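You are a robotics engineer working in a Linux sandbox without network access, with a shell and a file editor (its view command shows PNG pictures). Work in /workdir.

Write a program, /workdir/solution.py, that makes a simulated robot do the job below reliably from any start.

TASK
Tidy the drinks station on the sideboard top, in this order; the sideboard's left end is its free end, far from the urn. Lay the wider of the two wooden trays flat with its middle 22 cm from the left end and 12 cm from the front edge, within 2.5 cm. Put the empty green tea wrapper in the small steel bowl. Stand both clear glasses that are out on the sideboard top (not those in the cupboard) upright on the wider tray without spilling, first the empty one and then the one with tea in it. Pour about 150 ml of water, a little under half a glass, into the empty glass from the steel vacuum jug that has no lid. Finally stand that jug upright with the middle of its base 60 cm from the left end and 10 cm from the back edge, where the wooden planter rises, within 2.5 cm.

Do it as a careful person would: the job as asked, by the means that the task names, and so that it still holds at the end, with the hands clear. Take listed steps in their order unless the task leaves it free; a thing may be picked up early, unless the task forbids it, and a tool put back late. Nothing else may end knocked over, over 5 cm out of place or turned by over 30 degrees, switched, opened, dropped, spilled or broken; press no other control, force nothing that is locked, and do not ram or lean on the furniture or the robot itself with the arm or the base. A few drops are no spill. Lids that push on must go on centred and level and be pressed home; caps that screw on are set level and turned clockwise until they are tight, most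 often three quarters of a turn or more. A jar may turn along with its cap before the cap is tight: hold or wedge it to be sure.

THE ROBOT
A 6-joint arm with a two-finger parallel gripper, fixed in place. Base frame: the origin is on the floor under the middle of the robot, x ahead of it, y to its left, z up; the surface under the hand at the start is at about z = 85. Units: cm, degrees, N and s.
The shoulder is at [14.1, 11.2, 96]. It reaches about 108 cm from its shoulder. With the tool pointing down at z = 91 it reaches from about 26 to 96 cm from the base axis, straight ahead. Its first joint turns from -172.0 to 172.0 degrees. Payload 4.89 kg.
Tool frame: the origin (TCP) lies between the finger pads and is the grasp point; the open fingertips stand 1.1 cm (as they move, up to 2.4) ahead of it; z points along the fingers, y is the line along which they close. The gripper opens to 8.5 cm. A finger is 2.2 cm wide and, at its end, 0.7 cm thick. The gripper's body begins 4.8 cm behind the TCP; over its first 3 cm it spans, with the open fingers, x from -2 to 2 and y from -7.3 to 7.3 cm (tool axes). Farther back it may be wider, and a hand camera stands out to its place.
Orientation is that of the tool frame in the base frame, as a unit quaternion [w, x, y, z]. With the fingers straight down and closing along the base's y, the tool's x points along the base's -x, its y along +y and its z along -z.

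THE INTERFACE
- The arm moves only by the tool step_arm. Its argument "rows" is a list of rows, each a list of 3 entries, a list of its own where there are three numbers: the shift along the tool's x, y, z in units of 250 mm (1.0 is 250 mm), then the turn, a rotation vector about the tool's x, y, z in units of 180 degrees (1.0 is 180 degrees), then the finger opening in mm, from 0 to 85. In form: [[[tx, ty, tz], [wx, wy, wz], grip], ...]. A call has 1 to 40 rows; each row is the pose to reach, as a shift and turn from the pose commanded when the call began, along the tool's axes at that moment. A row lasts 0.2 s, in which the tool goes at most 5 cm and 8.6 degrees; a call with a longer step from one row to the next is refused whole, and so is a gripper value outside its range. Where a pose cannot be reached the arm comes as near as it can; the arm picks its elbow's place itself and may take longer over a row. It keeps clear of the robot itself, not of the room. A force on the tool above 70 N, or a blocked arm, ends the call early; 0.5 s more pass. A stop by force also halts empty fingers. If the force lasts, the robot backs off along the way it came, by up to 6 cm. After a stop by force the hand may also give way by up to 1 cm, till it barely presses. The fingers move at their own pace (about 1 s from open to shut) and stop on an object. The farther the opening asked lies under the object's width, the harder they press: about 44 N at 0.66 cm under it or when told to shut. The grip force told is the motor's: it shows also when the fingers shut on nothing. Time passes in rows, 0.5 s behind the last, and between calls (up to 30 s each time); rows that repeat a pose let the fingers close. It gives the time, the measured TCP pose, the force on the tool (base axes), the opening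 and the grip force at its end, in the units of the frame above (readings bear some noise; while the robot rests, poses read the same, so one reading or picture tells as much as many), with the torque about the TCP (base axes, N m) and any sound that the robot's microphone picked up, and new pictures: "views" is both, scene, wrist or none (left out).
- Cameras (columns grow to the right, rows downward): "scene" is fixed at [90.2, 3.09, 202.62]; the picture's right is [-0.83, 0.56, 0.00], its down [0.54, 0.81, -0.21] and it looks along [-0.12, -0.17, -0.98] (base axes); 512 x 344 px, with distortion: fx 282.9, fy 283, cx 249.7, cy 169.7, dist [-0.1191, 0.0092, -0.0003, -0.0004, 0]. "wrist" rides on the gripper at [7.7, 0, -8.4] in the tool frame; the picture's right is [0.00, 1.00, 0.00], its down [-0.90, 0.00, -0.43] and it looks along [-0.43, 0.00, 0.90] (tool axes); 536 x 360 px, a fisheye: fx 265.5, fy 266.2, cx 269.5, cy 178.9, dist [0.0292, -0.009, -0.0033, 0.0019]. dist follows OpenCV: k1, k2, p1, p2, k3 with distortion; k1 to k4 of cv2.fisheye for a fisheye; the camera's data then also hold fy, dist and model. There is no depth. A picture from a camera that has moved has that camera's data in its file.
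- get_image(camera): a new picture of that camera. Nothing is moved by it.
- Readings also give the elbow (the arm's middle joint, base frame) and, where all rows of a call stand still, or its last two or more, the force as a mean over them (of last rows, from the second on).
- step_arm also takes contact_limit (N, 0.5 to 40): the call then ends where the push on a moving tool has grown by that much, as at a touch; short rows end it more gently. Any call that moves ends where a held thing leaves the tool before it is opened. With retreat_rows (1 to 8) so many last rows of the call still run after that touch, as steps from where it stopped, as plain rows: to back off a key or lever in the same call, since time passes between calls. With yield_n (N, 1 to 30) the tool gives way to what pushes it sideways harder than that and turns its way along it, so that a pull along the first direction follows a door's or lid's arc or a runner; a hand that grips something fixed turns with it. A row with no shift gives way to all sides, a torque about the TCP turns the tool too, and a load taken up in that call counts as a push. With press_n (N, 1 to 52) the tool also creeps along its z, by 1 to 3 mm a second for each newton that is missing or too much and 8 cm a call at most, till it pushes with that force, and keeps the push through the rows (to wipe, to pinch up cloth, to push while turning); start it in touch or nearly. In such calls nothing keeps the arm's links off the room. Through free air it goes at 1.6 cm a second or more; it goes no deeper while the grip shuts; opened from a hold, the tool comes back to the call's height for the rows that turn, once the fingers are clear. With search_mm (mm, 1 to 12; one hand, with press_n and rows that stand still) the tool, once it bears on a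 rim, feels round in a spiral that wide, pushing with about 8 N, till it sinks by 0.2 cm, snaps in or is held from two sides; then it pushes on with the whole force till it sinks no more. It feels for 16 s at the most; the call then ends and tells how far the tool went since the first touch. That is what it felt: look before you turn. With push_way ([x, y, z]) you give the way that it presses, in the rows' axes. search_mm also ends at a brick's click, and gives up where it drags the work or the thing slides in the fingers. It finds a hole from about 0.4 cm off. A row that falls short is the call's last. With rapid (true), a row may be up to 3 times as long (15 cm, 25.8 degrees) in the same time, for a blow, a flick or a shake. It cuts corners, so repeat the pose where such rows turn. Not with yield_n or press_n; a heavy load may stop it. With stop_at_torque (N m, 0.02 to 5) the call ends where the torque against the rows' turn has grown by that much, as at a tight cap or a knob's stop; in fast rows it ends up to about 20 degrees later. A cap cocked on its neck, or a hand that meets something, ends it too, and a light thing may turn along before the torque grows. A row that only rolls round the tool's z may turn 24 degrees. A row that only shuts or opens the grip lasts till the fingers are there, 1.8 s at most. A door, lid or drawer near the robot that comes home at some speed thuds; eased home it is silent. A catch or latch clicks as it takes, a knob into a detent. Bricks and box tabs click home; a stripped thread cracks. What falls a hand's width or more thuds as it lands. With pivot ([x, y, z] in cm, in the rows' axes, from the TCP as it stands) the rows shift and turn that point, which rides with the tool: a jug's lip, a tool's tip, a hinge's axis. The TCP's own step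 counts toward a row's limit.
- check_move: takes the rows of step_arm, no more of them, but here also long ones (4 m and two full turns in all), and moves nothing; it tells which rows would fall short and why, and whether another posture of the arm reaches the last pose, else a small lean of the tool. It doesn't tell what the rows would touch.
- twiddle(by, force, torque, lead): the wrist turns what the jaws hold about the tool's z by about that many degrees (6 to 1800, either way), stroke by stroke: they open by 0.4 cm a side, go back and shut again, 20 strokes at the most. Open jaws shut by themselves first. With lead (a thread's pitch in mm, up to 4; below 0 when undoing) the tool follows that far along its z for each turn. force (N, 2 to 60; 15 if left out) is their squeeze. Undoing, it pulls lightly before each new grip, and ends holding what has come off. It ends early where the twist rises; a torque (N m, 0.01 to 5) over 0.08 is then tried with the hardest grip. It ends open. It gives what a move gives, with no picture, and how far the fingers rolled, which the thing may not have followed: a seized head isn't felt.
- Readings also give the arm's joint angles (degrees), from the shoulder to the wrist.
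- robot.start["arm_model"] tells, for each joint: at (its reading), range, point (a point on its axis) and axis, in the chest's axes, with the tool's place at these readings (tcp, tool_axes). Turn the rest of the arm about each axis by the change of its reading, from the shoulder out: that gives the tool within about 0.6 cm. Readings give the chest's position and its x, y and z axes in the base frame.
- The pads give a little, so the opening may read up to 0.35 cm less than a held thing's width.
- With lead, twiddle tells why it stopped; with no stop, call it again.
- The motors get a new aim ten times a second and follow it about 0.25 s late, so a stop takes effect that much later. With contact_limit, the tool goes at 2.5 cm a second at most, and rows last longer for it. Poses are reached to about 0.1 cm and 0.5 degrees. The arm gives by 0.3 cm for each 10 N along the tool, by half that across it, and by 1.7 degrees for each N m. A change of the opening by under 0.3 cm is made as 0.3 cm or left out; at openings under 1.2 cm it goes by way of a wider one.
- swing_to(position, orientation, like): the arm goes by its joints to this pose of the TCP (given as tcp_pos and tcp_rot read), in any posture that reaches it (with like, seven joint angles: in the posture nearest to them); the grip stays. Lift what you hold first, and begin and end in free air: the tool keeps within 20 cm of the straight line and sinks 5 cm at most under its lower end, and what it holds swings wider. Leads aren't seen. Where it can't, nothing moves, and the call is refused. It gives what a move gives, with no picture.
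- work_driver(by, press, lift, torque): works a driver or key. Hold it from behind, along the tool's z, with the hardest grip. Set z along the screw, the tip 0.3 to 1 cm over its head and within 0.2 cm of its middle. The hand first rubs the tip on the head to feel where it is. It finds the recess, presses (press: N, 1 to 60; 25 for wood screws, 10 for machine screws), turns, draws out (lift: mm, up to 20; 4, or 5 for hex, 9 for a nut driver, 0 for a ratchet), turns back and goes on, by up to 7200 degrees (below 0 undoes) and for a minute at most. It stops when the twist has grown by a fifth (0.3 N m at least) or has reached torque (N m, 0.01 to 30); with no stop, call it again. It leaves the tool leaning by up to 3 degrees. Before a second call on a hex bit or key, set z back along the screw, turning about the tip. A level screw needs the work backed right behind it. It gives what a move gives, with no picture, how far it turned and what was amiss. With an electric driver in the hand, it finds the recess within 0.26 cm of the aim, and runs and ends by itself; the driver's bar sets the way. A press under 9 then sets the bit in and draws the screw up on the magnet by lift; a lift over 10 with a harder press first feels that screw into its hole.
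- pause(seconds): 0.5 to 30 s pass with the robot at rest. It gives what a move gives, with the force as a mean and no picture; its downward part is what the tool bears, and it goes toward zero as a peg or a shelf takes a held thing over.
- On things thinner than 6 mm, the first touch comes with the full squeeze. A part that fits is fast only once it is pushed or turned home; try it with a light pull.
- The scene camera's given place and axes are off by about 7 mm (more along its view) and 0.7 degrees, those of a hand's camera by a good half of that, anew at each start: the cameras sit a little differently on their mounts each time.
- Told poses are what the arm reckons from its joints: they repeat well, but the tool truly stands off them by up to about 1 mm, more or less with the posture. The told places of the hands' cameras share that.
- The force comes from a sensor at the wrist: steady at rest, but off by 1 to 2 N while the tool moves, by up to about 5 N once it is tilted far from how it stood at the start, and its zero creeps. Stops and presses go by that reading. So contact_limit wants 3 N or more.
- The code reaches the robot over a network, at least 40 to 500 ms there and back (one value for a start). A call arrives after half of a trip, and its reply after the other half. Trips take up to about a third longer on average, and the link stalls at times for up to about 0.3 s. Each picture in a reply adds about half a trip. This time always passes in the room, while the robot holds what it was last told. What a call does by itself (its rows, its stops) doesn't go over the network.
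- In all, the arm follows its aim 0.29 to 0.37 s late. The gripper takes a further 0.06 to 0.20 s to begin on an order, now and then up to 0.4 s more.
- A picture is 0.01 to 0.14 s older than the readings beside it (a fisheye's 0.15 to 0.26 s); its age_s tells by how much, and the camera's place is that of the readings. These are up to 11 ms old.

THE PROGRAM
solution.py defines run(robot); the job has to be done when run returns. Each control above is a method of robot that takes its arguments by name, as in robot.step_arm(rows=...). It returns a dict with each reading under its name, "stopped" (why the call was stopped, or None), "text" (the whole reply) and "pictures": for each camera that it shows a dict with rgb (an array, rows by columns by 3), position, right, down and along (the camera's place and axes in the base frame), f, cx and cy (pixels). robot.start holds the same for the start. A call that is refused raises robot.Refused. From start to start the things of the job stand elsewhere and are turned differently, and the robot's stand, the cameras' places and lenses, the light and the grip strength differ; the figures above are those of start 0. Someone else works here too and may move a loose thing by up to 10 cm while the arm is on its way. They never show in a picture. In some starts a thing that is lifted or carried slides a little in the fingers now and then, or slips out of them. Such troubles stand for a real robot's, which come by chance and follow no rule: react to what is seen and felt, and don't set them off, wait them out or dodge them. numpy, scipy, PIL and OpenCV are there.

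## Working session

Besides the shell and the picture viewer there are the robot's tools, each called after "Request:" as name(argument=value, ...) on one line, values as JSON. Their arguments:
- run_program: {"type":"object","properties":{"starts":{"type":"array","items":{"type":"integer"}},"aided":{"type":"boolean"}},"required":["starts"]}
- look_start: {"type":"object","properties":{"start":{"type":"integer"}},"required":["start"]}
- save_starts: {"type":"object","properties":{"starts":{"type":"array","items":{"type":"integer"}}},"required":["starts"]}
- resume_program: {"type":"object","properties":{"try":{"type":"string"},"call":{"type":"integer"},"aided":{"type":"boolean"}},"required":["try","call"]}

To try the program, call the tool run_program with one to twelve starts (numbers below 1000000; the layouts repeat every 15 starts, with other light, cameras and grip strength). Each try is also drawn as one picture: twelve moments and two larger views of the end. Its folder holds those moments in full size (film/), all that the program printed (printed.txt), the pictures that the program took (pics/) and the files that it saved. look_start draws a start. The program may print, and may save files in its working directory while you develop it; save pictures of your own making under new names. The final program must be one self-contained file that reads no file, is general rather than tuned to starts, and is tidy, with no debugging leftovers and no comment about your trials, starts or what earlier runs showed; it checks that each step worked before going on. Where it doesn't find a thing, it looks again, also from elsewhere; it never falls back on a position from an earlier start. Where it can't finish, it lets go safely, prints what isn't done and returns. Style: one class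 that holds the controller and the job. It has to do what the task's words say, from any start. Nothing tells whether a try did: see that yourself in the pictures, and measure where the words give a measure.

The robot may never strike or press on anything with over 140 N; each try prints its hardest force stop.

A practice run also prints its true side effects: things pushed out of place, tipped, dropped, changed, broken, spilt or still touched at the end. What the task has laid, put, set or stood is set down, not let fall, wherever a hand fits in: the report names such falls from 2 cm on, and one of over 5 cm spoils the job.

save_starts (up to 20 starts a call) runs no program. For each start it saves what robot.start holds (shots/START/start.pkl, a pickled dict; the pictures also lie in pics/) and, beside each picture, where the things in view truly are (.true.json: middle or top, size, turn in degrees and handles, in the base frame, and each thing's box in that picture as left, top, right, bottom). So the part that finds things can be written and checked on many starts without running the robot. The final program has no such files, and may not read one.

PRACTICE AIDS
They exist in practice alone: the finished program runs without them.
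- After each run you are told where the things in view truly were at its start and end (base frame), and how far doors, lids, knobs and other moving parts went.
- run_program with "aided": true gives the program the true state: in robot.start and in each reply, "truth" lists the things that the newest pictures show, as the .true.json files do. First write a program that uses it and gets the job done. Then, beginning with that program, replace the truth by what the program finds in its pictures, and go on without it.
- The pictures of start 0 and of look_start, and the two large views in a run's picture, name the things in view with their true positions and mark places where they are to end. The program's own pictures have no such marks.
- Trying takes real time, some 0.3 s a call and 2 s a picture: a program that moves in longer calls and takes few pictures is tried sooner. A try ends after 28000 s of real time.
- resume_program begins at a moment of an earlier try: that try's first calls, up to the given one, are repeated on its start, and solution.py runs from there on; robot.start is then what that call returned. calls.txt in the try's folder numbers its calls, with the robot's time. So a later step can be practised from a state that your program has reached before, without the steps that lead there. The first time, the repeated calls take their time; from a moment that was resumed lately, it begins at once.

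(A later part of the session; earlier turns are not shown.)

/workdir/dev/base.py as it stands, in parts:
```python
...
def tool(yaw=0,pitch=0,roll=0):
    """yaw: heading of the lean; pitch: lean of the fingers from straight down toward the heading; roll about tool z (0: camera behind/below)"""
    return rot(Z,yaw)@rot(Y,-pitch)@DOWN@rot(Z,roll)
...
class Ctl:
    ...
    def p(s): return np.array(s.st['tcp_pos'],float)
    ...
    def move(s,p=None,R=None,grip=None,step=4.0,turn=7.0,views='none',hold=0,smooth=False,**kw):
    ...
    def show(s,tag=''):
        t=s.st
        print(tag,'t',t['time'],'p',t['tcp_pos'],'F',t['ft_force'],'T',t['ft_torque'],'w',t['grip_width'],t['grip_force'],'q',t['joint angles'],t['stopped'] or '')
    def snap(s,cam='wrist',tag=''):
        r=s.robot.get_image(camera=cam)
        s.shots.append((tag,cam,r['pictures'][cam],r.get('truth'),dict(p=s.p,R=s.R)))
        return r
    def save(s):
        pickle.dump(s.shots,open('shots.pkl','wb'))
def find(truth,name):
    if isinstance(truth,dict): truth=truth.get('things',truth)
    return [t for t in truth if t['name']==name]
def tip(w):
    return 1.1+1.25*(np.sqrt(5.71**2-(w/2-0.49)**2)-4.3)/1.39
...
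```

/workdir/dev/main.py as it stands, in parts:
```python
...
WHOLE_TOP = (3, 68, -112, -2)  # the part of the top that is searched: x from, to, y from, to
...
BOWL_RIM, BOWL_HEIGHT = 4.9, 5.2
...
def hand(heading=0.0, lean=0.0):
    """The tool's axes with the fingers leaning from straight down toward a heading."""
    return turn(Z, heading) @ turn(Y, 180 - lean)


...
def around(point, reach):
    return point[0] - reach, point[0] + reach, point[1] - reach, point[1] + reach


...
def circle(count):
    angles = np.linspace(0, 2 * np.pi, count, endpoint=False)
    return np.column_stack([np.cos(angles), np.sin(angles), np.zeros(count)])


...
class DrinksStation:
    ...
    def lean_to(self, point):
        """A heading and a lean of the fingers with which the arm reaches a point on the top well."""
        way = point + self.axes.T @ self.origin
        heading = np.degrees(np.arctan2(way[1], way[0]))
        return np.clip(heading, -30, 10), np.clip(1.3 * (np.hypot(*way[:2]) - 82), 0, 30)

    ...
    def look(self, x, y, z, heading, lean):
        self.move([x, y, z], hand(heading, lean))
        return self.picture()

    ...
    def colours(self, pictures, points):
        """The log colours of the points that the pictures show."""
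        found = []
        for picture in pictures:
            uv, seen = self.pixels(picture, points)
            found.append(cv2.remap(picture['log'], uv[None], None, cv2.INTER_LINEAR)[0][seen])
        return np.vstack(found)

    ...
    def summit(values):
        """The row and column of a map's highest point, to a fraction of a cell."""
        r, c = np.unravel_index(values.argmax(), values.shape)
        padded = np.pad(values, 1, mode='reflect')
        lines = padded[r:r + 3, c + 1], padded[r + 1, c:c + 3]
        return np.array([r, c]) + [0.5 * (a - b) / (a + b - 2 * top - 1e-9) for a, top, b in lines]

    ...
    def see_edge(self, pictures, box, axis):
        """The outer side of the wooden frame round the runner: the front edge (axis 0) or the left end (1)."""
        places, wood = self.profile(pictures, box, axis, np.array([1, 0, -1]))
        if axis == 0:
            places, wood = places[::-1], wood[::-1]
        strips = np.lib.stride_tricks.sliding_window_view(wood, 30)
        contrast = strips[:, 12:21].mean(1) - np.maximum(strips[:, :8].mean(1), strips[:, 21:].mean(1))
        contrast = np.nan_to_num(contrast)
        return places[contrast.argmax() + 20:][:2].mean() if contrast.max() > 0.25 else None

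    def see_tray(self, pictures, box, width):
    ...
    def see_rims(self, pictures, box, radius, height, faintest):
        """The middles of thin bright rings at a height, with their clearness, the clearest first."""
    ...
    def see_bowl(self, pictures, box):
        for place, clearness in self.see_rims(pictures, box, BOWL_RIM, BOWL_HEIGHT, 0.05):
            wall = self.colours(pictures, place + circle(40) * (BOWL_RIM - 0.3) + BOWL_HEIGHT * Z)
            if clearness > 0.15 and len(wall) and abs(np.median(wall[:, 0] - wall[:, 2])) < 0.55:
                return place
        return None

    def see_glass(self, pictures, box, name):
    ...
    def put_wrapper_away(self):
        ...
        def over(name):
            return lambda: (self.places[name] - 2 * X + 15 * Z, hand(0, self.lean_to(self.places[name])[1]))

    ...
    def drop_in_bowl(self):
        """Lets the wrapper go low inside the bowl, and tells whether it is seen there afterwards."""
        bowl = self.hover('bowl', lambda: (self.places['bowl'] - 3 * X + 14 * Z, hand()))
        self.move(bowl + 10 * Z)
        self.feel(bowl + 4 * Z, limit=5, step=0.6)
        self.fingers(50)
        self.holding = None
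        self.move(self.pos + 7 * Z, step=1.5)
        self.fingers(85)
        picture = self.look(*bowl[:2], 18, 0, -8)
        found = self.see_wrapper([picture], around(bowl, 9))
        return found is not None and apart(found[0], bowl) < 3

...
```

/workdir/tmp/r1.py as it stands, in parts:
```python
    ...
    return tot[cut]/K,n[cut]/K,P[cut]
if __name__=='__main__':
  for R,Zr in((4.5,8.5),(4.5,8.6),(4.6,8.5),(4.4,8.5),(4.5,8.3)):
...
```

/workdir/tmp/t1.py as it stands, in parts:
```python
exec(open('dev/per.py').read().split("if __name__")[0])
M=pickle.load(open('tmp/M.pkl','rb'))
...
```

```bash
cd /workdir; cat > dev/rep.py <<'E'
import pickle,glob,sys,numpy as np,cv2,time
np.set_printoptions(precision=2, suppress=True, linewidth=170)
exec(open('/workdir/dev/build.py').read().split('if __name__')[0]); exec(source())
class Fake: start={}; Refused=KeyError
def load(run):
    sh=pickle.load(open(glob.glob(f'/workdir/runs/{run}*/shots.pkl')[0],'rb')); d=DrinksStation(Fake())
    d.origin,d.axes,d.mounts=sh[-1]['origin'],sh[-1]['axes'],sh[-1]['mounts']
    for s in sh: s['pic']['log']=np.log(s['pic']['rgb'].astype(np.float32)+10)
    return d,sh,[s['pic'] for s in sh]
def true(d,s,name): return [d.axes.T@(np.array(t['centre'])-d.origin) for t in s['truth'] if t['name']==name]
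def gam(im,g=0.7): return (255*(np.clip(im[:,:,::-1],0,255)/255.)**g).astype(np.uint8)
def mont(ims,cols=3,scale=1.0,out='/workdir/tmp/m.png'):
    h,w=ims[0].shape[:2]; o=[cv2.resize(i,(int(w*scale),int(h*scale)),interpolation=cv2.INTER_CUBIC) for i in ims]
    while len(o)%cols: o.append(o[0]*0)
    cv2.imwrite(out,np.vstack([np.hstack(o[i:i+cols]) for i in range(0,len(o),cols)]))
def lab(im,t): im=im.copy(); cv2.putText(im,str(t),(5,18),0,0.55,(0,255,255),1); return im
if __name__=='__main__':
    d,sh,P=load(sys.argv[1]); mont([lab(gam(P[int(i)]['rgb']),i) for i in sys.argv[2].split(',')],int(sys.argv[3]) if len(sys.argv)>3 else 3,float(sys.argv[4]) if len(sys.argv)>4 else 1)
E
cat > dev/build.py <<'E'
import os,sys
def source():
    s=open('/workdir/dev/main.py').read()
    return s
if __name__=='__main__':
    s=source()
    for h in sys.argv[1:]: s+=open(f'/workdir/dev/{h}.py').read()
    open('/workdir/solution.py','w').write(s); compile(s,'solution.py','exec')
E
python dev/rep.py 012 14,15 2; cat > tmp/a.py <<'E'
exec(open('dev/rep.py').read().split("if __name__=='__main__':\n    d,")[0])
d,sh,P=load('012')
for n in ([14],[15],[6,7,8,9,10]):
    pics=[P[i] for i in n]
    for pl,c in d.see_rims(pics,around([30,-62],12) if len(n)==1 else WHOLE_TOP,BOWL_RIM,BOWL_HEIGHT,0.05)[:4]:
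        w=d.colours(pics,pl+circle(40)*4.6+5.2*Z); print(n,pl,'%.2f'%c,np.median(w,0),np.median(w[:,0]-w[:,2]))
E
python tmp/a.py
```

```text
[14] [ 30.3  -62.72   0.  ] 0.75 [3.64 3.5  3.14] 0.5632528
[14] [ 24.67 -54.8    0.  ] 0.18 [4.19 4.24 4.07] 0.04485452
[14] [ 23.59 -69.85   0.  ] 0.17 [3.91 3.98 3.77] 0.07536876
[14] [ 26.27 -71.52   0.  ] 0.16 [3.97 4.07 3.89] 0.09033978
[15] [ 29.98 -62.45   0.  ] 0.52 [4.07 3.97 3.68] 0.42268157
[15] [ 37.93 -56.51   0.  ] 0.20 [4.22 3.97 3.06] 1.1584649
[15] [ 22.18 -68.05   0.  ] 0.19 [3.98 4.02 3.79] 0.07906735
[15] [ 23.49 -60.13   0.  ] 0.16 [3.93 4.04 3.89] 0.04639435
[6, 7, 8, 9, 10] [ 30.34 -62.71   0.  ] 0.57 [4.15 4.07 3.71] 0.41204882
[6, 7, 8, 9, 10] [ 56.92 -78.47   0.  ] 0.21 [4.01 3.74 3.14] 0.8262975
[6, 7, 8, 9, 10] [ 13.33 -86.45   0.  ] 0.19 [4.69 4.15 2.56] 2.0672271
[6, 7, 8, 9, 10] [ 10.67 -82.15   0.  ] 0.18 [4.68 4.2  2.68] 1.9510236
```

View /workdir/tmp/m.png

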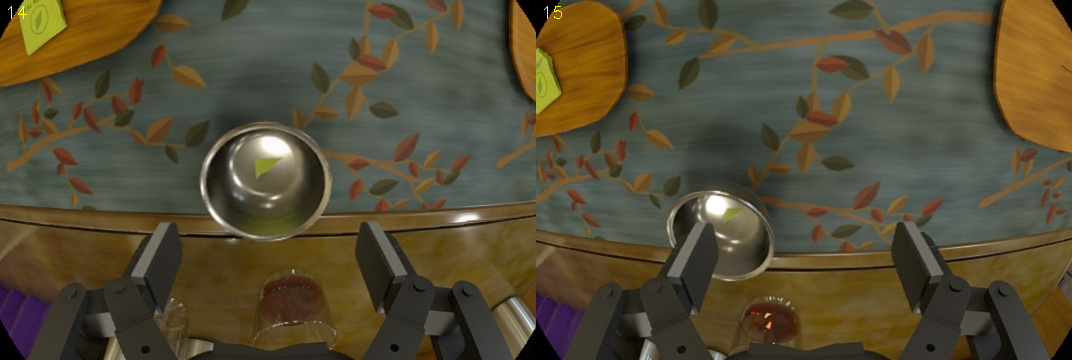

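```bash
cd /workdir; python - <<'E'
s=open('dev/main.py').read()
def rep(a,b):
    global s
    assert s.count(a)==1,(s.count(a),a); s=s.replace(a,b)
rep('''        for place, clearness in self.see_rims(pictures, box, BOWL_RIM, BOWL_HEIGHT, 0.05):
            wall = self.colours(pictures, place + circle(40) * (BOWL_RIM - 0.3) + BOWL_HEIGHT * Z)
            if clearness > 0.15 and len(wall) and abs(np.median(wall[:, 0] - wall[:, 2])) < 0.55:
                return place
        return None
''','''        place, clearness = self.see_rims(pictures, box, BOWL_RIM, BOWL_HEIGHT, 0.05)[0]
        return place if clearness > 0.32 else None
''')
rep('''        return places[contrast.argmax() + 20:][:2].mean() if contrast.max() > 0.25 else None
''','''        if contrast.max() < 0.25:
            return None
        return np.interp(self.summit(contrast[None])[1] + 20.5, np.arange(len(places)), places)
''')
rep("(self.places[name] - 2 * X + 15 * Z, hand(0, self.lean_to(self.places[name])[1]))","(self.places[name] + 3 * X + 16 * Z, hand())")
rep("(self.places['bowl'] - 3 * X + 14 * Z, hand())","(self.places['bowl'] + 4 * X + 15 * Z, hand())")
rep("self.look(*bowl[:2], 18, 0, -8)","self.look(bowl[0] + 6, bowl[1], 16, 0, 0)")
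open('dev/main.py','w').write(s)
E
python dev/build.py hook
```

```text
(no output)
```

Request:
run_program(starts=[2,11,28], aided=true)

```text
start 2: the program ran to its end; ended at 528 s after 285 calls; force stops 0; side effects: none; picture: runs/013_start2/film.png
truly, at the start (base frame, cm): wide wooden tray middle [83.6, 3.3, 85.9], turned -163.0 degrees; sideboard top top [68.9, -62.5, 85.0], turned -90.0 degrees; empty tea wrapper middle [43.7, -50.3, 86.1], its own corners [[40.6, -49.0, 86.1], [41.4, -54.1, 86.0], [48.3, -52.4, 86.0], [46.6, -45.9, 86.2]], 100% lying open; steel bowl middle [61.8, -26.9, 87.6], turned -31.0 degrees; glass middle [84.8, -42.4, 89.3], turned -90.0 degrees; glass middle [79.0, -23.9, 89.3], turned 165.0 degrees; open vacuum jug middle [97.0, 27.7, 99.9], turned 167.0 degrees; jug row's left end top [98.0, -24.5, 85.0], turned -90.0 degrees
truly, at the end (base frame, cm): wide wooden tray middle [44.5, 14.2, 85.9], turned -93.0 degrees; sideboard top top [68.9, -62.5, 85.0], turned -90.0 degrees; empty tea wrapper middle [61.8, -27.0, 87.1], its own corners [[59.9, -26.5, 86.9], [59.5, -28.1, 85.7], [62.7, -28.9, 85.4], [63.9, -25.6, 87.7]], 31% lying open; steel bowl middle [61.8, -26.9, 87.6], turned -31.0 degrees; glass middle [44.9, 21.1, 90.1], turned -59.0 degrees; glass middle [44.9, 7.3, 90.1], turned -176.0 degrees; open vacuum jug middle [97.0, 27.7, 99.9], turned 167.0 degrees; jug row's left end top [98.0, -24.5, 85.0], turned -90.0 degrees; water jug lid middle [99.2, -55.2, 115.0], turned to -0.0 degrees (shut 0.0, open 78.0); tea jug lid middle [99.2, -39.3, 115.0], turned to -0.0 degrees (shut 0.0, open 78.0); vacuum water jug middle [97.6, -53.6, 100.3], turned 134.0 degrees; vacuum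 tea jug middle [97.4, -37.9, 100.3], turned 143.0 degrees; purple dust cover middle [97.8, -80.5, 102.6]; sugar bowl lid middle [64.5, -86.5, 92.6], turned -90.0 degrees; narrow wooden tray middle [44.0, -50.0, 85.9], turned -90.0 degrees; sugar bowl middle [64.5, -86.5, 88.2], turned -90.0 degrees
truly, parts that move: far left sideboard drawer slides from 0 (shut) to 320 (open) mm: 0 at the start, 0 to 0 on the way, 0 at the end; tea jug lid turns from 0 (shut) to 78 (open) degrees: -0 at the start, -0 to -0 on the way, -0 at the end; water jug lid turns from 0 (shut) to 78 (open) degrees: -0 at the start, -0 to -0 on the way, -0 at the end; middle left sideboard drawer slides from 0 (shut) to 320 (open) mm: 0 at the start, 0 to 0 on the way, 0 at the end
pty glass [17, 18, 19, 20, 21] [ 53.2  -78.48] 0 err 0.09
 122.9 see empty glass [22] [ 53.29 -78.32] 0 err 0.11
 129.2 shut 0.0 20.8
 134.5 see empty glass [23] MISSED 0 
 154.3 see bowl [24, 25, 26, 27, 28] [ 30.09 -62.75] 0 err 0.23
 154.3 see tea glass [24, 25, 26, 27, 28] [ 47.41 -59.86] 0 err 0.07
 154.3 see empty glass [24, 25, 26, 27, 28] [ 45.41 -78.41] 0 err 0.10
 158.6 see empty glass [29] [ 45.49 -78.37] 0 err 0.17
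 164.8 shut 0.57 24.7
 182.1    stop [ 13.57 -19.45   8.51] w 0.57 F [0.0, 0.1, -2.8] stopped in row 14: the force on the tool changed by as 
 187.3 see empty glass [30] [  9.07 -15.96] 0 err 4.16
 203.1 see bowl [31, 32, 33, 34, 35] [ 30.17 -62.79] 0 err 0.17
 203.1 see tea glass [31, 32, 33, 34, 35] [ 47.44 -59.84] 0 err 0.12
 203.1 see empty glass [31, 32, 33, 34, 35] [ 13.44 -14.49] 0 err 0.61
 211.4 see empty glass [36] [ 13.95 -14.88] 0 err 0.83
 227.4 see bowl [37, 38, 39, 40, 41] [ 30.17 -62.82] 0 err 0.14
 227.4 see tea glass [37, 38, 39, 40, 41] [ 47.43 -59.86] 0 err 0.09
 227.4 see empty glass [37, 38, 39, 40, 41] [ 13.34 -14.38] 0 err 0.67
 232.1 see tea glass [42] [ 47.4  -59.82] 0 err 0.10
 238.4 shut 0.53 24.1
 248.1    stop [ 13.29 -33.13   8.63] w 0.48 F [-0.3, 0.1, -3.2] stopped in row 14: the force on the tool changed by as 
 253.4 see tea glass [43] MISSED 0 
 269.0 see bowl [44, 45, 46, 47, 48] [ 30.15 -62.78] 0 err 0.18
 269.0 see tea glass [44, 45, 46, 47, 48] MISSED 0 
 269.0 see empty glass [44, 45, 46, 47, 48] [ 13.47 -14.35] 0 err 0.74
 293.9 see tea glass [49, 50, 51, 52, 53, 54] [ 13.28 -28.01] 0 err 0.80
 301.3 see tea glass [55] MISSED 0 
 316.9 see tea glass [56, 57, 58, 59, 60] MISSED 0 
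 341.3 see tea glass [61, 62, 63, 64, 65, 66] [ 13.3  -28.01] 0 err 0.82
 347.0 see tea glass [67] MISSED 0 
 362.6 see tea glass [68, 69, 70, 71, 72] MISSED 0 
 386.9 see tea glass [73, 74, 75, 76, 77, 78] [ 13.3  -28.01] 0 err 0.81
 392.5 see tea glass [79] MISSED 0 
 408.2 see tea glass [80, 81, 82, 83, 84] MISSED 0 
 432.6 see tea glass [85, 86, 87, 88, 89, 90] [ 13.3  -28.01] 0 err 0.81
 438.3 see tea glass [91] MISSED 0 
 453.9 see tea glass [92, 93, 94, 95, 96] MISSED 0 
 478.4 see tea glass [97, 98, 99, 100, 101, 102] [ 13.31 -28.01] 0 err 0.81
 484.1 see tea glass [103] MISSED 0 
 499.7 see tea glass [104, 105, 106, 107, 108] MISSED 0 
 524.0 see tea glass [109, 110, 111, 112, 113, 114] [ 13.32 -28.01] 0 err 0.82
Stopped: no clear view of the tea glass. Not done: standing the tea glass on the tray
end  528.1

start 11: the program ran to its end; ended at 114 s after 54 calls; force stops 1, the hardest at 82 N; side effects: none; picture: runs/013_start11/film.png
truly, at the start (base frame, cm): wide wooden tray middle [89.7, -0.4, 85.9], turned -163.0 degrees; sideboard top top [68.9, -67.5, 85.0], turned -90.0 degrees; empty tea wrapper middle [43.7, -55.3, 86.1], its own corners [[40.7, -54.0, 86.1], [41.4, -59.1, 86.0], [48.3, -57.4, 86.0], [46.6, -50.9, 86.2]], 100% lying open; steel bowl middle [62.3, -44.4, 87.6], turned 123.0 degrees; glass middle [84.8, -47.4, 89.3], turned -90.0 degrees; glass middle [72.8, -28.1, 89.3], turned -123.0 degrees; open vacuum jug middle [97.0, 22.7, 99.9], turned 167.0 degrees; jug row's left end top [98.0, -29.5, 85.0], turned -90.0 degrees
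truly, at the end (base frame, cm): wide wooden tray middle [44.3, 9.0, 85.9], turned -90.0 degrees; sideboard top top [68.9, -67.5, 85.0], turned -90.0 degrees; empty tea wrapper middle [43.9, -55.1, 96.5], its own corners [[41.5, -55.5, 95.8], [40.7, -56.0, 95.5], [47.5, -55.3, 94.9], [46.5, -53.4, 95.2]], 21% lying open; steel bowl middle [62.3, -44.4, 87.6], turned 123.0 degrees; glass middle [84.8, -47.4, 89.3], turned -90.0 degrees; glass middle [72.8, -28.1, 89.3], turned -123.0 degrees; open vacuum jug middle [97.0, 22.7, 99.9], turned 167.0 degrees; jug row's left end top [98.0, -29.5, 85.0], turned -90.0 degrees; narrow wooden tray middle [44.2, -56.1, 85.9], turned -90.0 degrees; torn wrapper scrap middle [62.3, -44.5, 85.5], its own corners [[63.4, -43.8, 85.6], [61.5, -43.0, 85.4], [61.8, -44.3, 85.5], [62.3, -46.3, 85.5]], 100% lying open
truly, parts that move: far left sideboard drawer slides from 0 (shut) to 320 (open) mm: 0 at the start, 0 to 0 on the way, 0 at the end; middle left sideboard drawer slides from 0 (shut) to 320 (open) mm: 0 at the start, 0 to 0 on the way, 0 at the end; tea jug lid turns from 0 (shut) to 78 (open) degrees: -0 at the start, -0 to -0 on the way, -0 at the end; water jug lid turns from 0 (shut) to 78 (open) degrees: -0 at the start, -0 to -0 on the way, -0 at the end
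calib True {'wrist': array([-0.03,  0.37,  0.85, -0.21,  0.14,  0.21]), 'scene': array([-1.1 , -0.44,  1.08, -0.27,  0.16,  0.63])}
origin [31.71 31.08 85.  ] slant -0.10 [0.21 0.08]
  36.5 see wide tray [6, 7, 8, 9, 10] [ 58.23 -31.45] 16 err 0.20
  36.5 see narrow tray [6, 7, 8, 9, 10] [ 12.47 -86.15] -90 
  36.5 see bowl [6, 7, 8, 9, 10] [ 30.74 -75.43] 0 err 0.02
  36.5 see tea glass [6, 7, 8, 9, 10] [ 41.26 -59.23] 0 err 0.15
  36.5 see empty glass [6, 7, 8, 9, 10] [ 53.31 -78.58] 0 err 0.21
  36.5 see wrapper [6, 7, 8, 9, 10] [ 12.64 -86.39] 15 err 0.51
  43.1 see wide tray [11] [ 58.11 -31.34] 18 err 0.08
  48.3    stop [ 58.1  -31.33   1.9 ] w 8.5 F [0.0, 0.8, 0.6] stopped in row 11: the force on the tool changed by as 
  56.1    stop [ 33.93 -26.5    1.93] w 8.5 F [-2.5, 0.3, 4.1] stopped in row 5: the held thing left the tool; the com
  59.4 see wide tray [12] [ 34.5  -26.77] 56 err 0.05
  64.5    stop [ 34.52 -26.72   1.91] w 8.5 F [-0.1, 0.2, 0.8] stopped in row 10: the force on the tool changed by as 
  72.0    stop [ 12.1  -21.98   7.89] w 8.5 F [-0.3, 0.0, -0.3] stopped in row 3: the held thing left the tool; the com
  75.0 see wide tray [13] [ 12.6  -22.25] -90 err 0.19
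  81.1 see bowl [14] [ 30.76 -75.46] 0 err 0.05
  83.4 see wrapper [15] [ 12.53 -86.28] 14 err 0.40
  88.5    stop [ 12.57 -86.28   1.92] w 8.5 F [-0.2, 0.1, 0.8] stopped in row 13: the force on the tool changed by as 
 105.4 shut 0.17 36.4
 109.1    stop [ 13.1  -86.15  12.21] w 0.17 F [-0.3, -1.5, 0.8] stopped in row 4: the force on the tool passed its limi
Stopped: the hand did not get through (stopped in row 4: the force on the tool passed its limit at 82 N (the readings are from after the stop); the commanded pose is now the measured one). Not done: putting the wrapper in the bowl; standing the empty glass on the tray; standing the tea glass on the tray
 110.7    stop [ 13.17 -85.96  28.72] w 0.0 F [-0.1, 0.7, -0.1] stopped in row 6: the held thing left the tool; the com
end  114.2

start 28: the program ran to its end; ended at 192 s after 107 calls; force stops 0; side effects: none; picture: runs/013_start28/film.png
truly, at the start (base frame, cm): wide wooden tray middle [90.4, 4.2, 85.9], turned -163.0 degrees; sideboard top top [68.9, -62.5, 85.0], turned -90.0 degrees; empty tea wrapper middle [43.7, -50.3, 86.1], its own corners [[40.7, -49.0, 86.1], [41.4, -54.1, 86.0], [48.3, -52.4, 86.0], [46.6, -45.9, 86.2]], 100% lying open; steel bowl middle [53.7, -25.6, 87.6], turned 57.0 degrees; glass middle [84.8, -42.4, 89.3], turned -90.0 degrees; glass middle [79.5, -27.6, 89.3], turned -99.0 degrees; open vacuum jug middle [97.0, 27.7, 99.9], turned 167.0 degrees; jug row's left end top [98.0, -24.5, 85.0], turned -90.0 degrees
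truly, at the end (base frame, cm): wide wooden tray middle [44.0, 14.1, 85.9], turned -87.0 degrees; sideboard top top [68.9, -62.5, 85.0], turned -90.0 degrees; empty tea wrapper middle [53.5, -25.2, 87.1], its own corners [[51.1, -24.7, 86.2], [50.5, -24.8, 85.8], [57.5, -24.8, 86.4], [56.5, -22.8, 86.5]], 38% lying open; steel bowl middle [53.7, -25.6, 87.6], turned 57.0 degrees; glass middle [43.4, 20.8, 90.1], turned -51.0 degrees; glass middle [79.5, -27.6, 89.3], turned -99.0 degrees; open vacuum jug middle [97.0, 27.7, 99.9], turned 167.0 degrees; jug row's left end top [98.0, -24.5, 85.0], turned -90.0 degrees
truly, parts that move: far left sideboard drawer slides from 0 (shut) to 320 (open) mm: 0 at the start, 0 to 0 on the way, 0 at the end; middle left sideboard drawer slides from 0 (shut) to 320 (open) mm: 0 at the start, 0 to 0 on the way, 0 at the end; tea jug lid turns from 0 (shut) to 78 (open) degrees: -0 at the start, -0 to -0 on the way, -0 at the end; water jug lid turns from 0 (shut) to 78 (open) degrees: -0 at the start, -0 to -0 on the way, -0 at the end
calib True {'wrist': array([ 0.32, -0.12, -0.79, -0.02,  0.05, -0.03]), 'scene': array([ 0.32,  0.92,  0.38, -0.19, -0.36, -0.52])}
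origin [31.7  36.16 85.  ] slant -0.13 [0.2  0.16]
  34.9 see wide tray [6, 7, 8, 9, 10] [ 58.74 -31.81] 15 err 0.04
  34.9 see narrow tray [6, 7, 8, 9, 10] [ 12.53 -85.86] -90 
  34.9 see bowl [6, 7, 8, 9, 10] [ 22.17 -61.54] 0 err 0.17
  34.9 see tea glass [6, 7, 8, 9, 10] [ 47.87 -63.54] 0 err 0.13
  34.9 see empty glass [6, 7, 8, 9, 10] [ 53.23 -78.27] 0 err 0.17
  34.9 see wrapper [6, 7, 8, 9, 10] [ 12.68 -86.12] 14 err 0.56
  41.6 see wide tray [11] [ 58.91 -31.54] 16 err 0.31
  46.6    stop [ 58.88 -31.51   1.92] w 8.53 F [0.3, -0.1, 1.1] stopped in row 11: the force on the tool changed by as 
  60.9 see wide tray [12] [ 12.91 -22.02] -87 err 0.04
  65.8    stop [ 12.94 -22.06   1.9 ] w 8.53 F [-0.8, 0.4, 1.2] stopped in row 10: the force on the tool changed by as 
  71.6 see wide tray [13] [ 12.34 -22.  ] -87 err 0.03
  77.2 see bowl [14] [ 22.   -61.58] 0 err 0.19
  79.8 see wrapper [15] [ 12.4  -86.22] 14 err 0.28
  84.7    stop [ 12.37 -86.28   1.89] w 8.53 F [0.2, 0.1, 1.8] stopped in row 13: the force on the tool changed by as 
  89.3    stop [ 12.39 -86.24   3.22] w 1.76 F [-1.1, 0.6, 0.1] stopped in row 11: the held thing left the tool; the co
  95.4 shut 0.14 10.9
 100.2 see bowl [16] [ 22.   -61.55] 0 err 0.22
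 130.0 see bowl [18, 19, 20, 21, 22] [ 22.12 -61.48] 0 err 0.23
 130.0 see tea glass [18, 19, 20, 21, 22] [ 47.86 -63.52] 0 err 0.15
 130.0 see empty glass [18, 19, 20, 21, 22] [ 53.2  -78.27] 0 err 0.19
 134.6 see empty glass [23] [ 53.13 -78.4 ] 0 err 0.16
 140.5 shut 0.61 30.4
 155.7    stop [ 12.66 -19.65   8.57] w 0.58 F [-1.1, 0.1, -2.5] stopped in row 12: the force on the tool changed by as 
 160.5 see empty glass [24] MISSED 0 
 175.5 see bowl [25, 26, 27, 28, 29] [ 22.14 -61.6 ] 0 err 0.10
 175.5 see tea glass [25, 26, 27, 28, 29] [ 47.85 -63.52] 0 err 0.16
 175.5 see empty glass [25, 26, 27, 28, 29] [ 11.84 -15.  ] 0 err 0.34
 183.6 see empty glass [30] [  7.29 -16.47] 0 err 4.59
 184.8 see empty glass [31] [  9.83 -14.18] 0 err 2.23
 186.0 see empty glass [32] [ 8.7  -3.56] 0 err 12.15
 187.6 see empty glass [33] [7.54 5.15] 0 err 20.91
 188.9 see empty glass [34] [ 6.72 12.37] 0 err 28.15
Stopped: no clear view of the empty glass. Not done: standing the empty glass on the tray; standing the tea glass on the tray
end  192.4
```

```bash
cd /workdir; sed -n '46,56p' runs/013_start11/calls.txt | cut -c1-220; ls runs/013_start11/film; python - <<'E'
exec(open('dev/rep.py').read().split("if __name__=='__main__':\n    d,")[0])
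d,sh,P=load('013_start2'); d2,sh2,P2=load('013_start28')
mont([lab(gam(p['rgb'],0.8),t) for t,p in (('2:30',P[30]),('2:43',P[43]),('2:44',P[44]),('28:24',P2[24]),('28:30',P2[30]),('28:17',P2[17]))],3,1.2)
E
```

```text
46 84.9 s step_arm
47 88.5 s step_arm
48 104.0 s step_arm
49 105.4 s step_arm
50 107.5 s step_arm
51 109.1 s step_arm
52 110.7 s step_arm
53 111.6 s step_arm
54 114.2 s step_arm
00_0s.png
01_7s.png
02_13s.png
03_19s.png
04_34s.png
05_43s.png
06_55s.png
07_62s.png
08_77s.png
09_88s.png
10_104s.png
11_114s.pngTraceback (most recent call last):
  File "<stdin>", line 3, in <module>
IndexError: list index out of range
```

View /workdir/tmp/m.png

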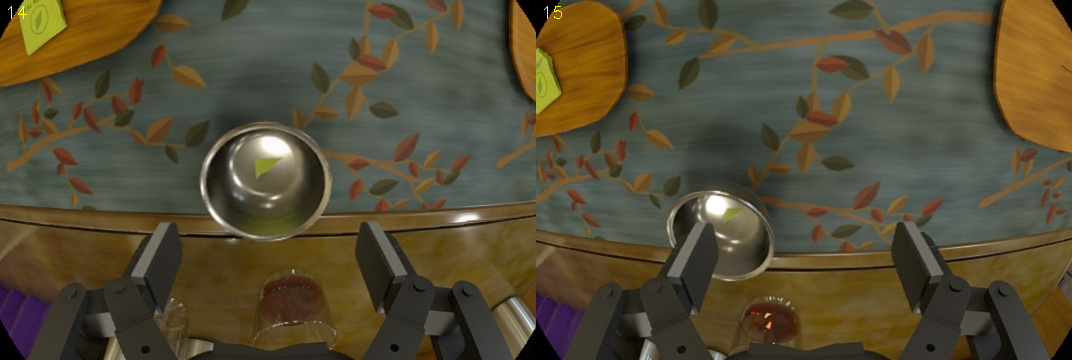

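View /workdir/runs/013_start11/film.png

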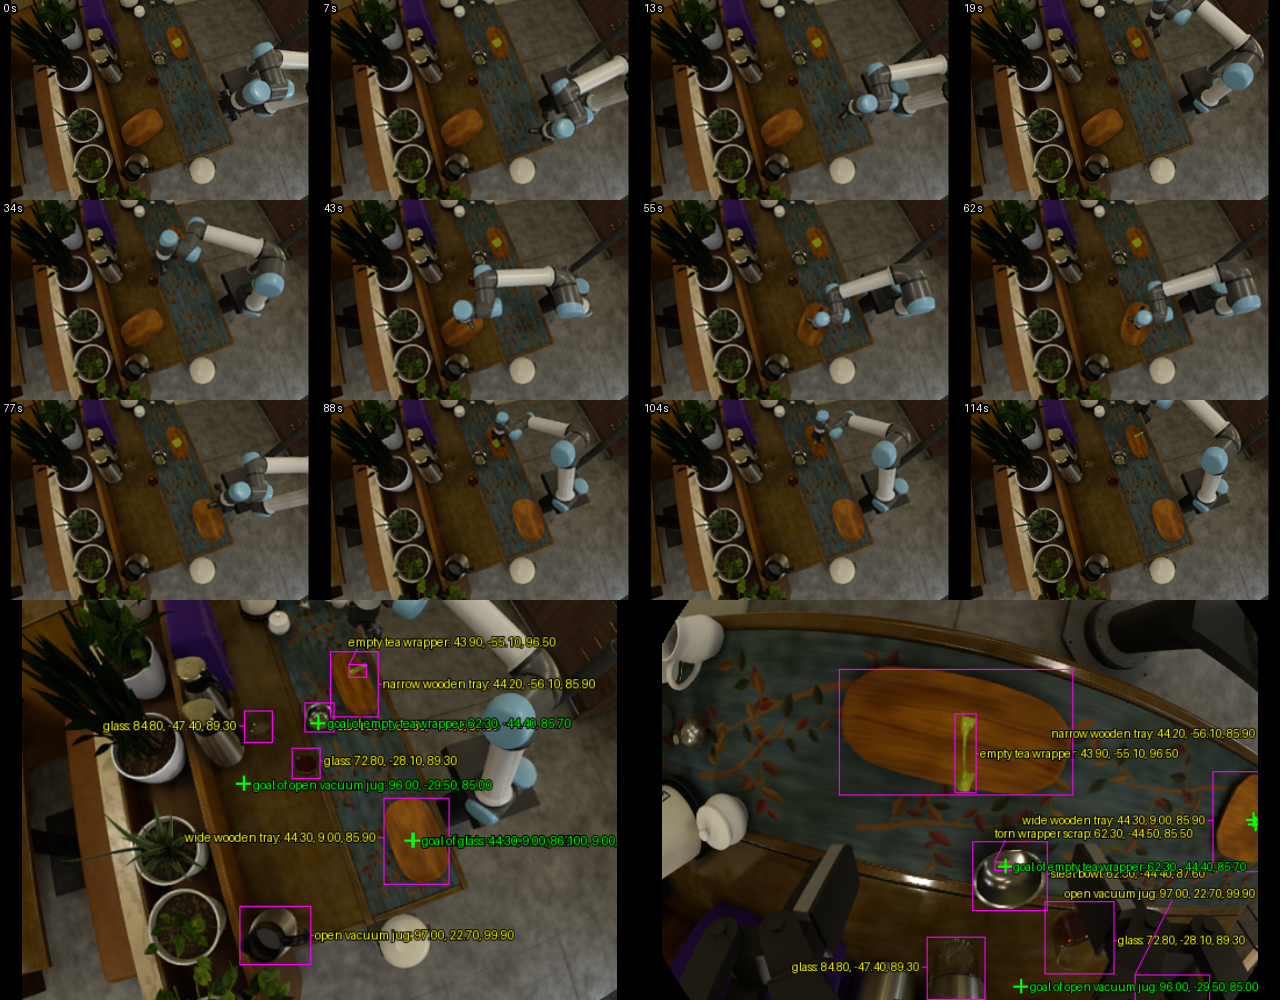

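```bash
cd /workdir; sed -i "s|glob.glob(f'/workdir/runs/{run}\*/shots.pkl')\[0\]|sorted(glob.glob(f'/workdir/runs/{run}*/'),key=lambda p:len(p))[0]+'shots.pkl'|" dev/rep.py; python - <<'E'
exec(open('dev/rep.py').read().split("if __name__=='__main__':\n    d,")[0])
d,sh,P=load('013_start2'); d2,sh2,P2=load('013_start28')
mont([lab(gam(p['rgb'],0.8),t) for t,p in (('2:30',P[30]),('2:43',P[43]),('2:44',P[44]),('28:24',P2[24]),('28:30',P2[30]),('28:17',P2[17]))],3,1.2)
E
cat > dev/e7.py <<'E'
def run(robot):
    c=Ctl.__new__(Ctl); c.robot=robot; c.st=robot.start; c.grip=0; c.shots=[]
    def w(tag):
        r=c.snap('wrist',tag); t=find(r['truth'],'empty tea wrapper'); c.show(tag); print('    ',t and (t[0]['centre'],t[0]['top_z']))
    w('start')
    for k in range(3): c.move(c.p+[0,0,3],step=1); w('up')
    for k in range(3): c.move(c.p+[1,0.5,0],step=0.5); w('side')
    c.st=robot.pause(seconds=3)
    for k in range(2): c.move(c.p+[1,0.5,0],step=0.5); w('side')
    c.save()
E
cat dev/base.py dev/e7.py > solution.py
```

```text
(no output)
```

View /workdir/tmp/m.png

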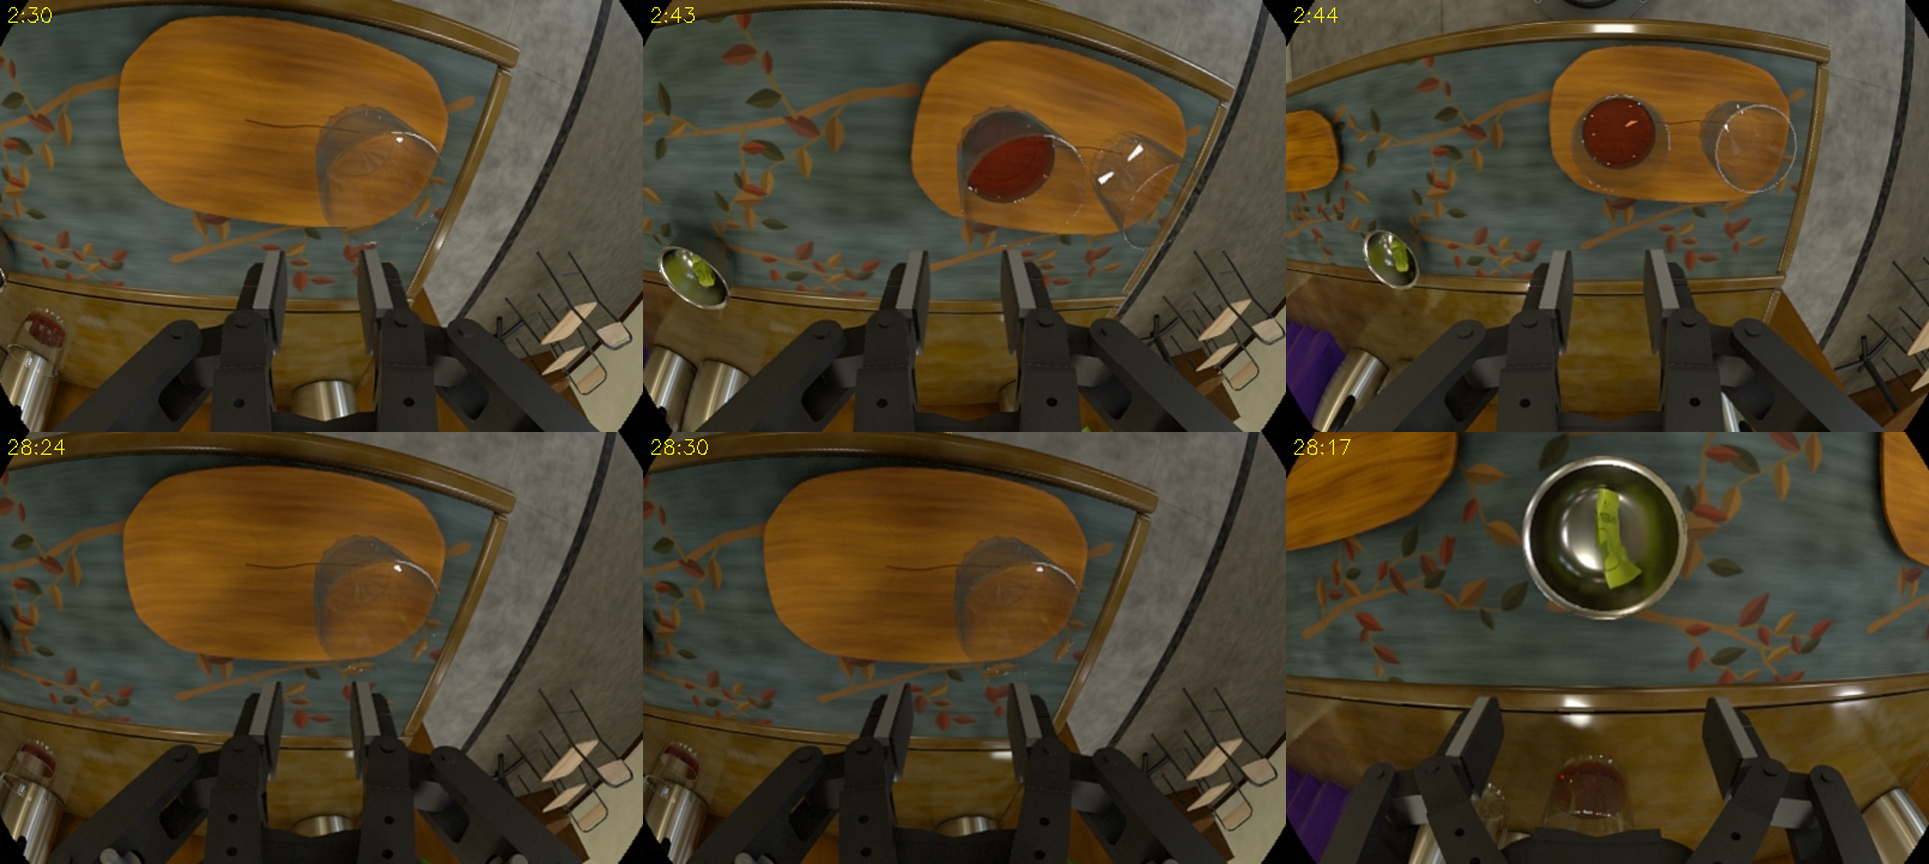

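Request:
resume_program(try="013_start11", call=49, aided=true)

```text
start 11: the program ran to its end; ended at 121 s after 18 calls; force stops 0; side effects: wrapper is still touched; picture: runs/014_start11/film.png
truly, at the start (base frame, cm): wide wooden tray middle [89.7, -0.4, 85.9], turned -163.0 degrees; sideboard top top [68.9, -67.5, 85.0], turned -90.0 degrees; empty tea wrapper middle [43.7, -55.3, 86.1], its own corners [[40.7, -54.0, 86.1], [41.4, -59.1, 86.0], [48.3, -57.4, 86.0], [46.6, -50.9, 86.2]], 100% lying open; steel bowl middle [62.3, -44.4, 87.6], turned 123.0 degrees; glass middle [84.8, -47.4, 89.3], turned -90.0 degrees; glass middle [72.8, -28.1, 89.3], turned -123.0 degrees; open vacuum jug middle [97.0, 22.7, 99.9], turned 167.0 degrees; jug row's left end top [98.0, -29.5, 85.0], turned -90.0 degrees
truly, at the end (base frame, cm): wide wooden tray middle [44.3, 9.0, 85.9], turned -90.0 degrees; sideboard top top [68.9, -67.5, 85.0], turned -90.0 degrees; empty tea wrapper middle [48.8, -52.8, 94.5], its own corners [[46.5, -53.3, 93.7], [45.6, -53.9, 93.5], [52.5, -52.9, 92.9], [51.4, -50.5, 93.1]], 28% lying open; steel bowl middle [62.3, -44.4, 87.6], turned 123.0 degrees; glass middle [84.8, -47.4, 89.3], turned -90.0 degrees; glass middle [72.8, -28.1, 89.3], turned -123.0 degrees; open vacuum jug middle [97.0, 22.7, 99.9], turned 167.0 degrees; jug row's left end top [98.0, -29.5, 85.0], turned -90.0 degrees; narrow wooden tray middle [44.2, -56.1, 85.9], turned -90.0 degrees; sugar bowl lid middle [64.5, -91.5, 92.6], turned -90.0 degrees; sugar bowl middle [64.5, -91.5, 88.2], turned -90.0 degrees
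truly, parts that move: tea jug lid turns from 0 (shut) to 78 (open) degrees: -0 at the start, -0 to -0 on the way, -0 at the end; water jug lid turns from 0 (shut) to 78 (open) degrees: -0 at the start, -0 to -0 on the way, -0 at the end
start t 105.4 p [44.09, -55.23, 88.25] F [-0.4, 0.4, 0.0] T [-0.01, -0.03, 0.0] w 0.17 36.8 q [-66.9, 31.2, 0.0, 89.4, 120.6, 90.1, -81.3] 
     ([43.8, -55.3, 87.6], 89.1)
up t 106.9 p [44.11, -55.27, 90.04] F [2.1, -4.4, -26.1] T [-0.3, -0.02, -0.03] w 0.17 36.8 q [-66.9, 29.9, 0.0, 88.4, 118.4, 90.2, -81.2] 
     ([43.8, -55.3, 89.3], 90.8)
up t 108.4 p [44.13, -55.22, 95.25] F [-0.2, 1.5, 1.6] T [-0.18, 0.0, -0.01] w 0.17 37.0 q [-66.9, 26.8, 0.0, 85.0, 112.4, 90.1, -81.3] 
     ([43.9, -55.2, 92.3], 93.8)
up t 109.9 p [44.07, -55.27, 97.21] F [-0.1, 0.5, -0.5] T [-0.06, 0.01, -0.02] w 0.17 36.9 q [-66.9, 26.1, 0.0, 83.0, 109.1, 90.1, -81.3] 
     ([43.8, -55.3, 94.5], 96.0)
side t 111.4 p [45.08, -54.74, 97.22] F [-0.5, 0.4, 0.0] T [-0.06, -0.05, -0.01] w 0.17 36.6 q [-66.0, 26.3, 0.0, 82.7, 109.0, 90.1, -80.3] 
     ([44.8, -54.7, 94.5], 96.0)
side t 112.9 p [46.09, -54.26, 97.21] F [-1.0, 0.2, -0.1] T [-0.06, -0.14, -0.02] w 0.17 36.3 q [-65.0, 26.6, 0.0, 82.2, 108.8, 90.1, -79.3] 
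     ([45.8, -54.3, 94.5], 96.0)
side t 114.4 p [47.08, -53.73, 97.21] F [-0.5, 0.3, 0.3] T [-0.05, -0.06, 0.0] w 0.17 37.2 q [-64.0, 26.8, 0.0, 81.9, 108.7, 90.1, -78.4] 
     ([46.8, -53.7, 94.5], 96.0)
side t 119.5 p [48.09, -53.23, 97.21] F [-0.8, 0.1, 0.2] T [-0.02, -0.11, -0.01] w 0.17 37.0 q [-63.0, 27.0, 0.0, 81.5, 108.6, 90.1, -77.4] 
     ([47.8, -53.2, 94.5], 96.0)
side t 121.0 p [49.11, -52.77, 97.21] F [0.1, 0.7, 0.3] T [-0.12, 0.02, 0.01] w 0.17 37.2 q [-62.1, 27.4, 0.0, 80.9, 108.3, 90.1, -76.5] 
     ([48.8, -52.8, 94.5], 96.0)
```

```bash
cd /workdir; cat > dev/e8.py <<'E'
def run(robot):
    c=Ctl(robot); T=robot.start['truth']
    def w(tag):
        r=robot.get_image(camera='wrist'); t=find(r['truth'],'empty tea wrapper'); s=c.st
        print(tag,'t',s['time'],'F',s['ft_force'],'w',s['grip_width'],s['grip_force'],'rel',t and (np.array(t[0]['centre'])-c.p,t[0]['lies_open']))
    b=np.array(find(T,'empty tea wrapper')[0]['centre'])
    c.move([b[0]+.3,b[1]-.2,93],tool(14)); c.move([*c.p[:2],85.6],step=0.6,contact_limit=4)
    floor=c.p-[0,0,1.1-0.05]; R=c.R
    fin=[12,9,6][int(abs(robot.start['tcp_pos'][0])*100+.5)%3]
    rows=[]
    for g in (76,66,56,44,30,fin): rows+=c.rows([(floor+[0,0,tip(g/10)],R)]*2,g)
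    c.st=robot.step_arm(rows=rows,views='none'); print(fin,c.st['stopped']); c.move(grip=fin,hold=2); w('shut')
    c.move(c.p+[0,0,9],step=2); w('up'); c.move(c.p+[15,20,3],smooth=True); w('side'); c.st=robot.pause(seconds=2); c.move(c.p-[15,20,9],smooth=True); w('back')
    c.move(grip=50,hold=3); c.move(c.p+[0,0,9]); w('free')
E
cat dev/base.py dev/e8.py > solution.py
```

```text
(no output)
```

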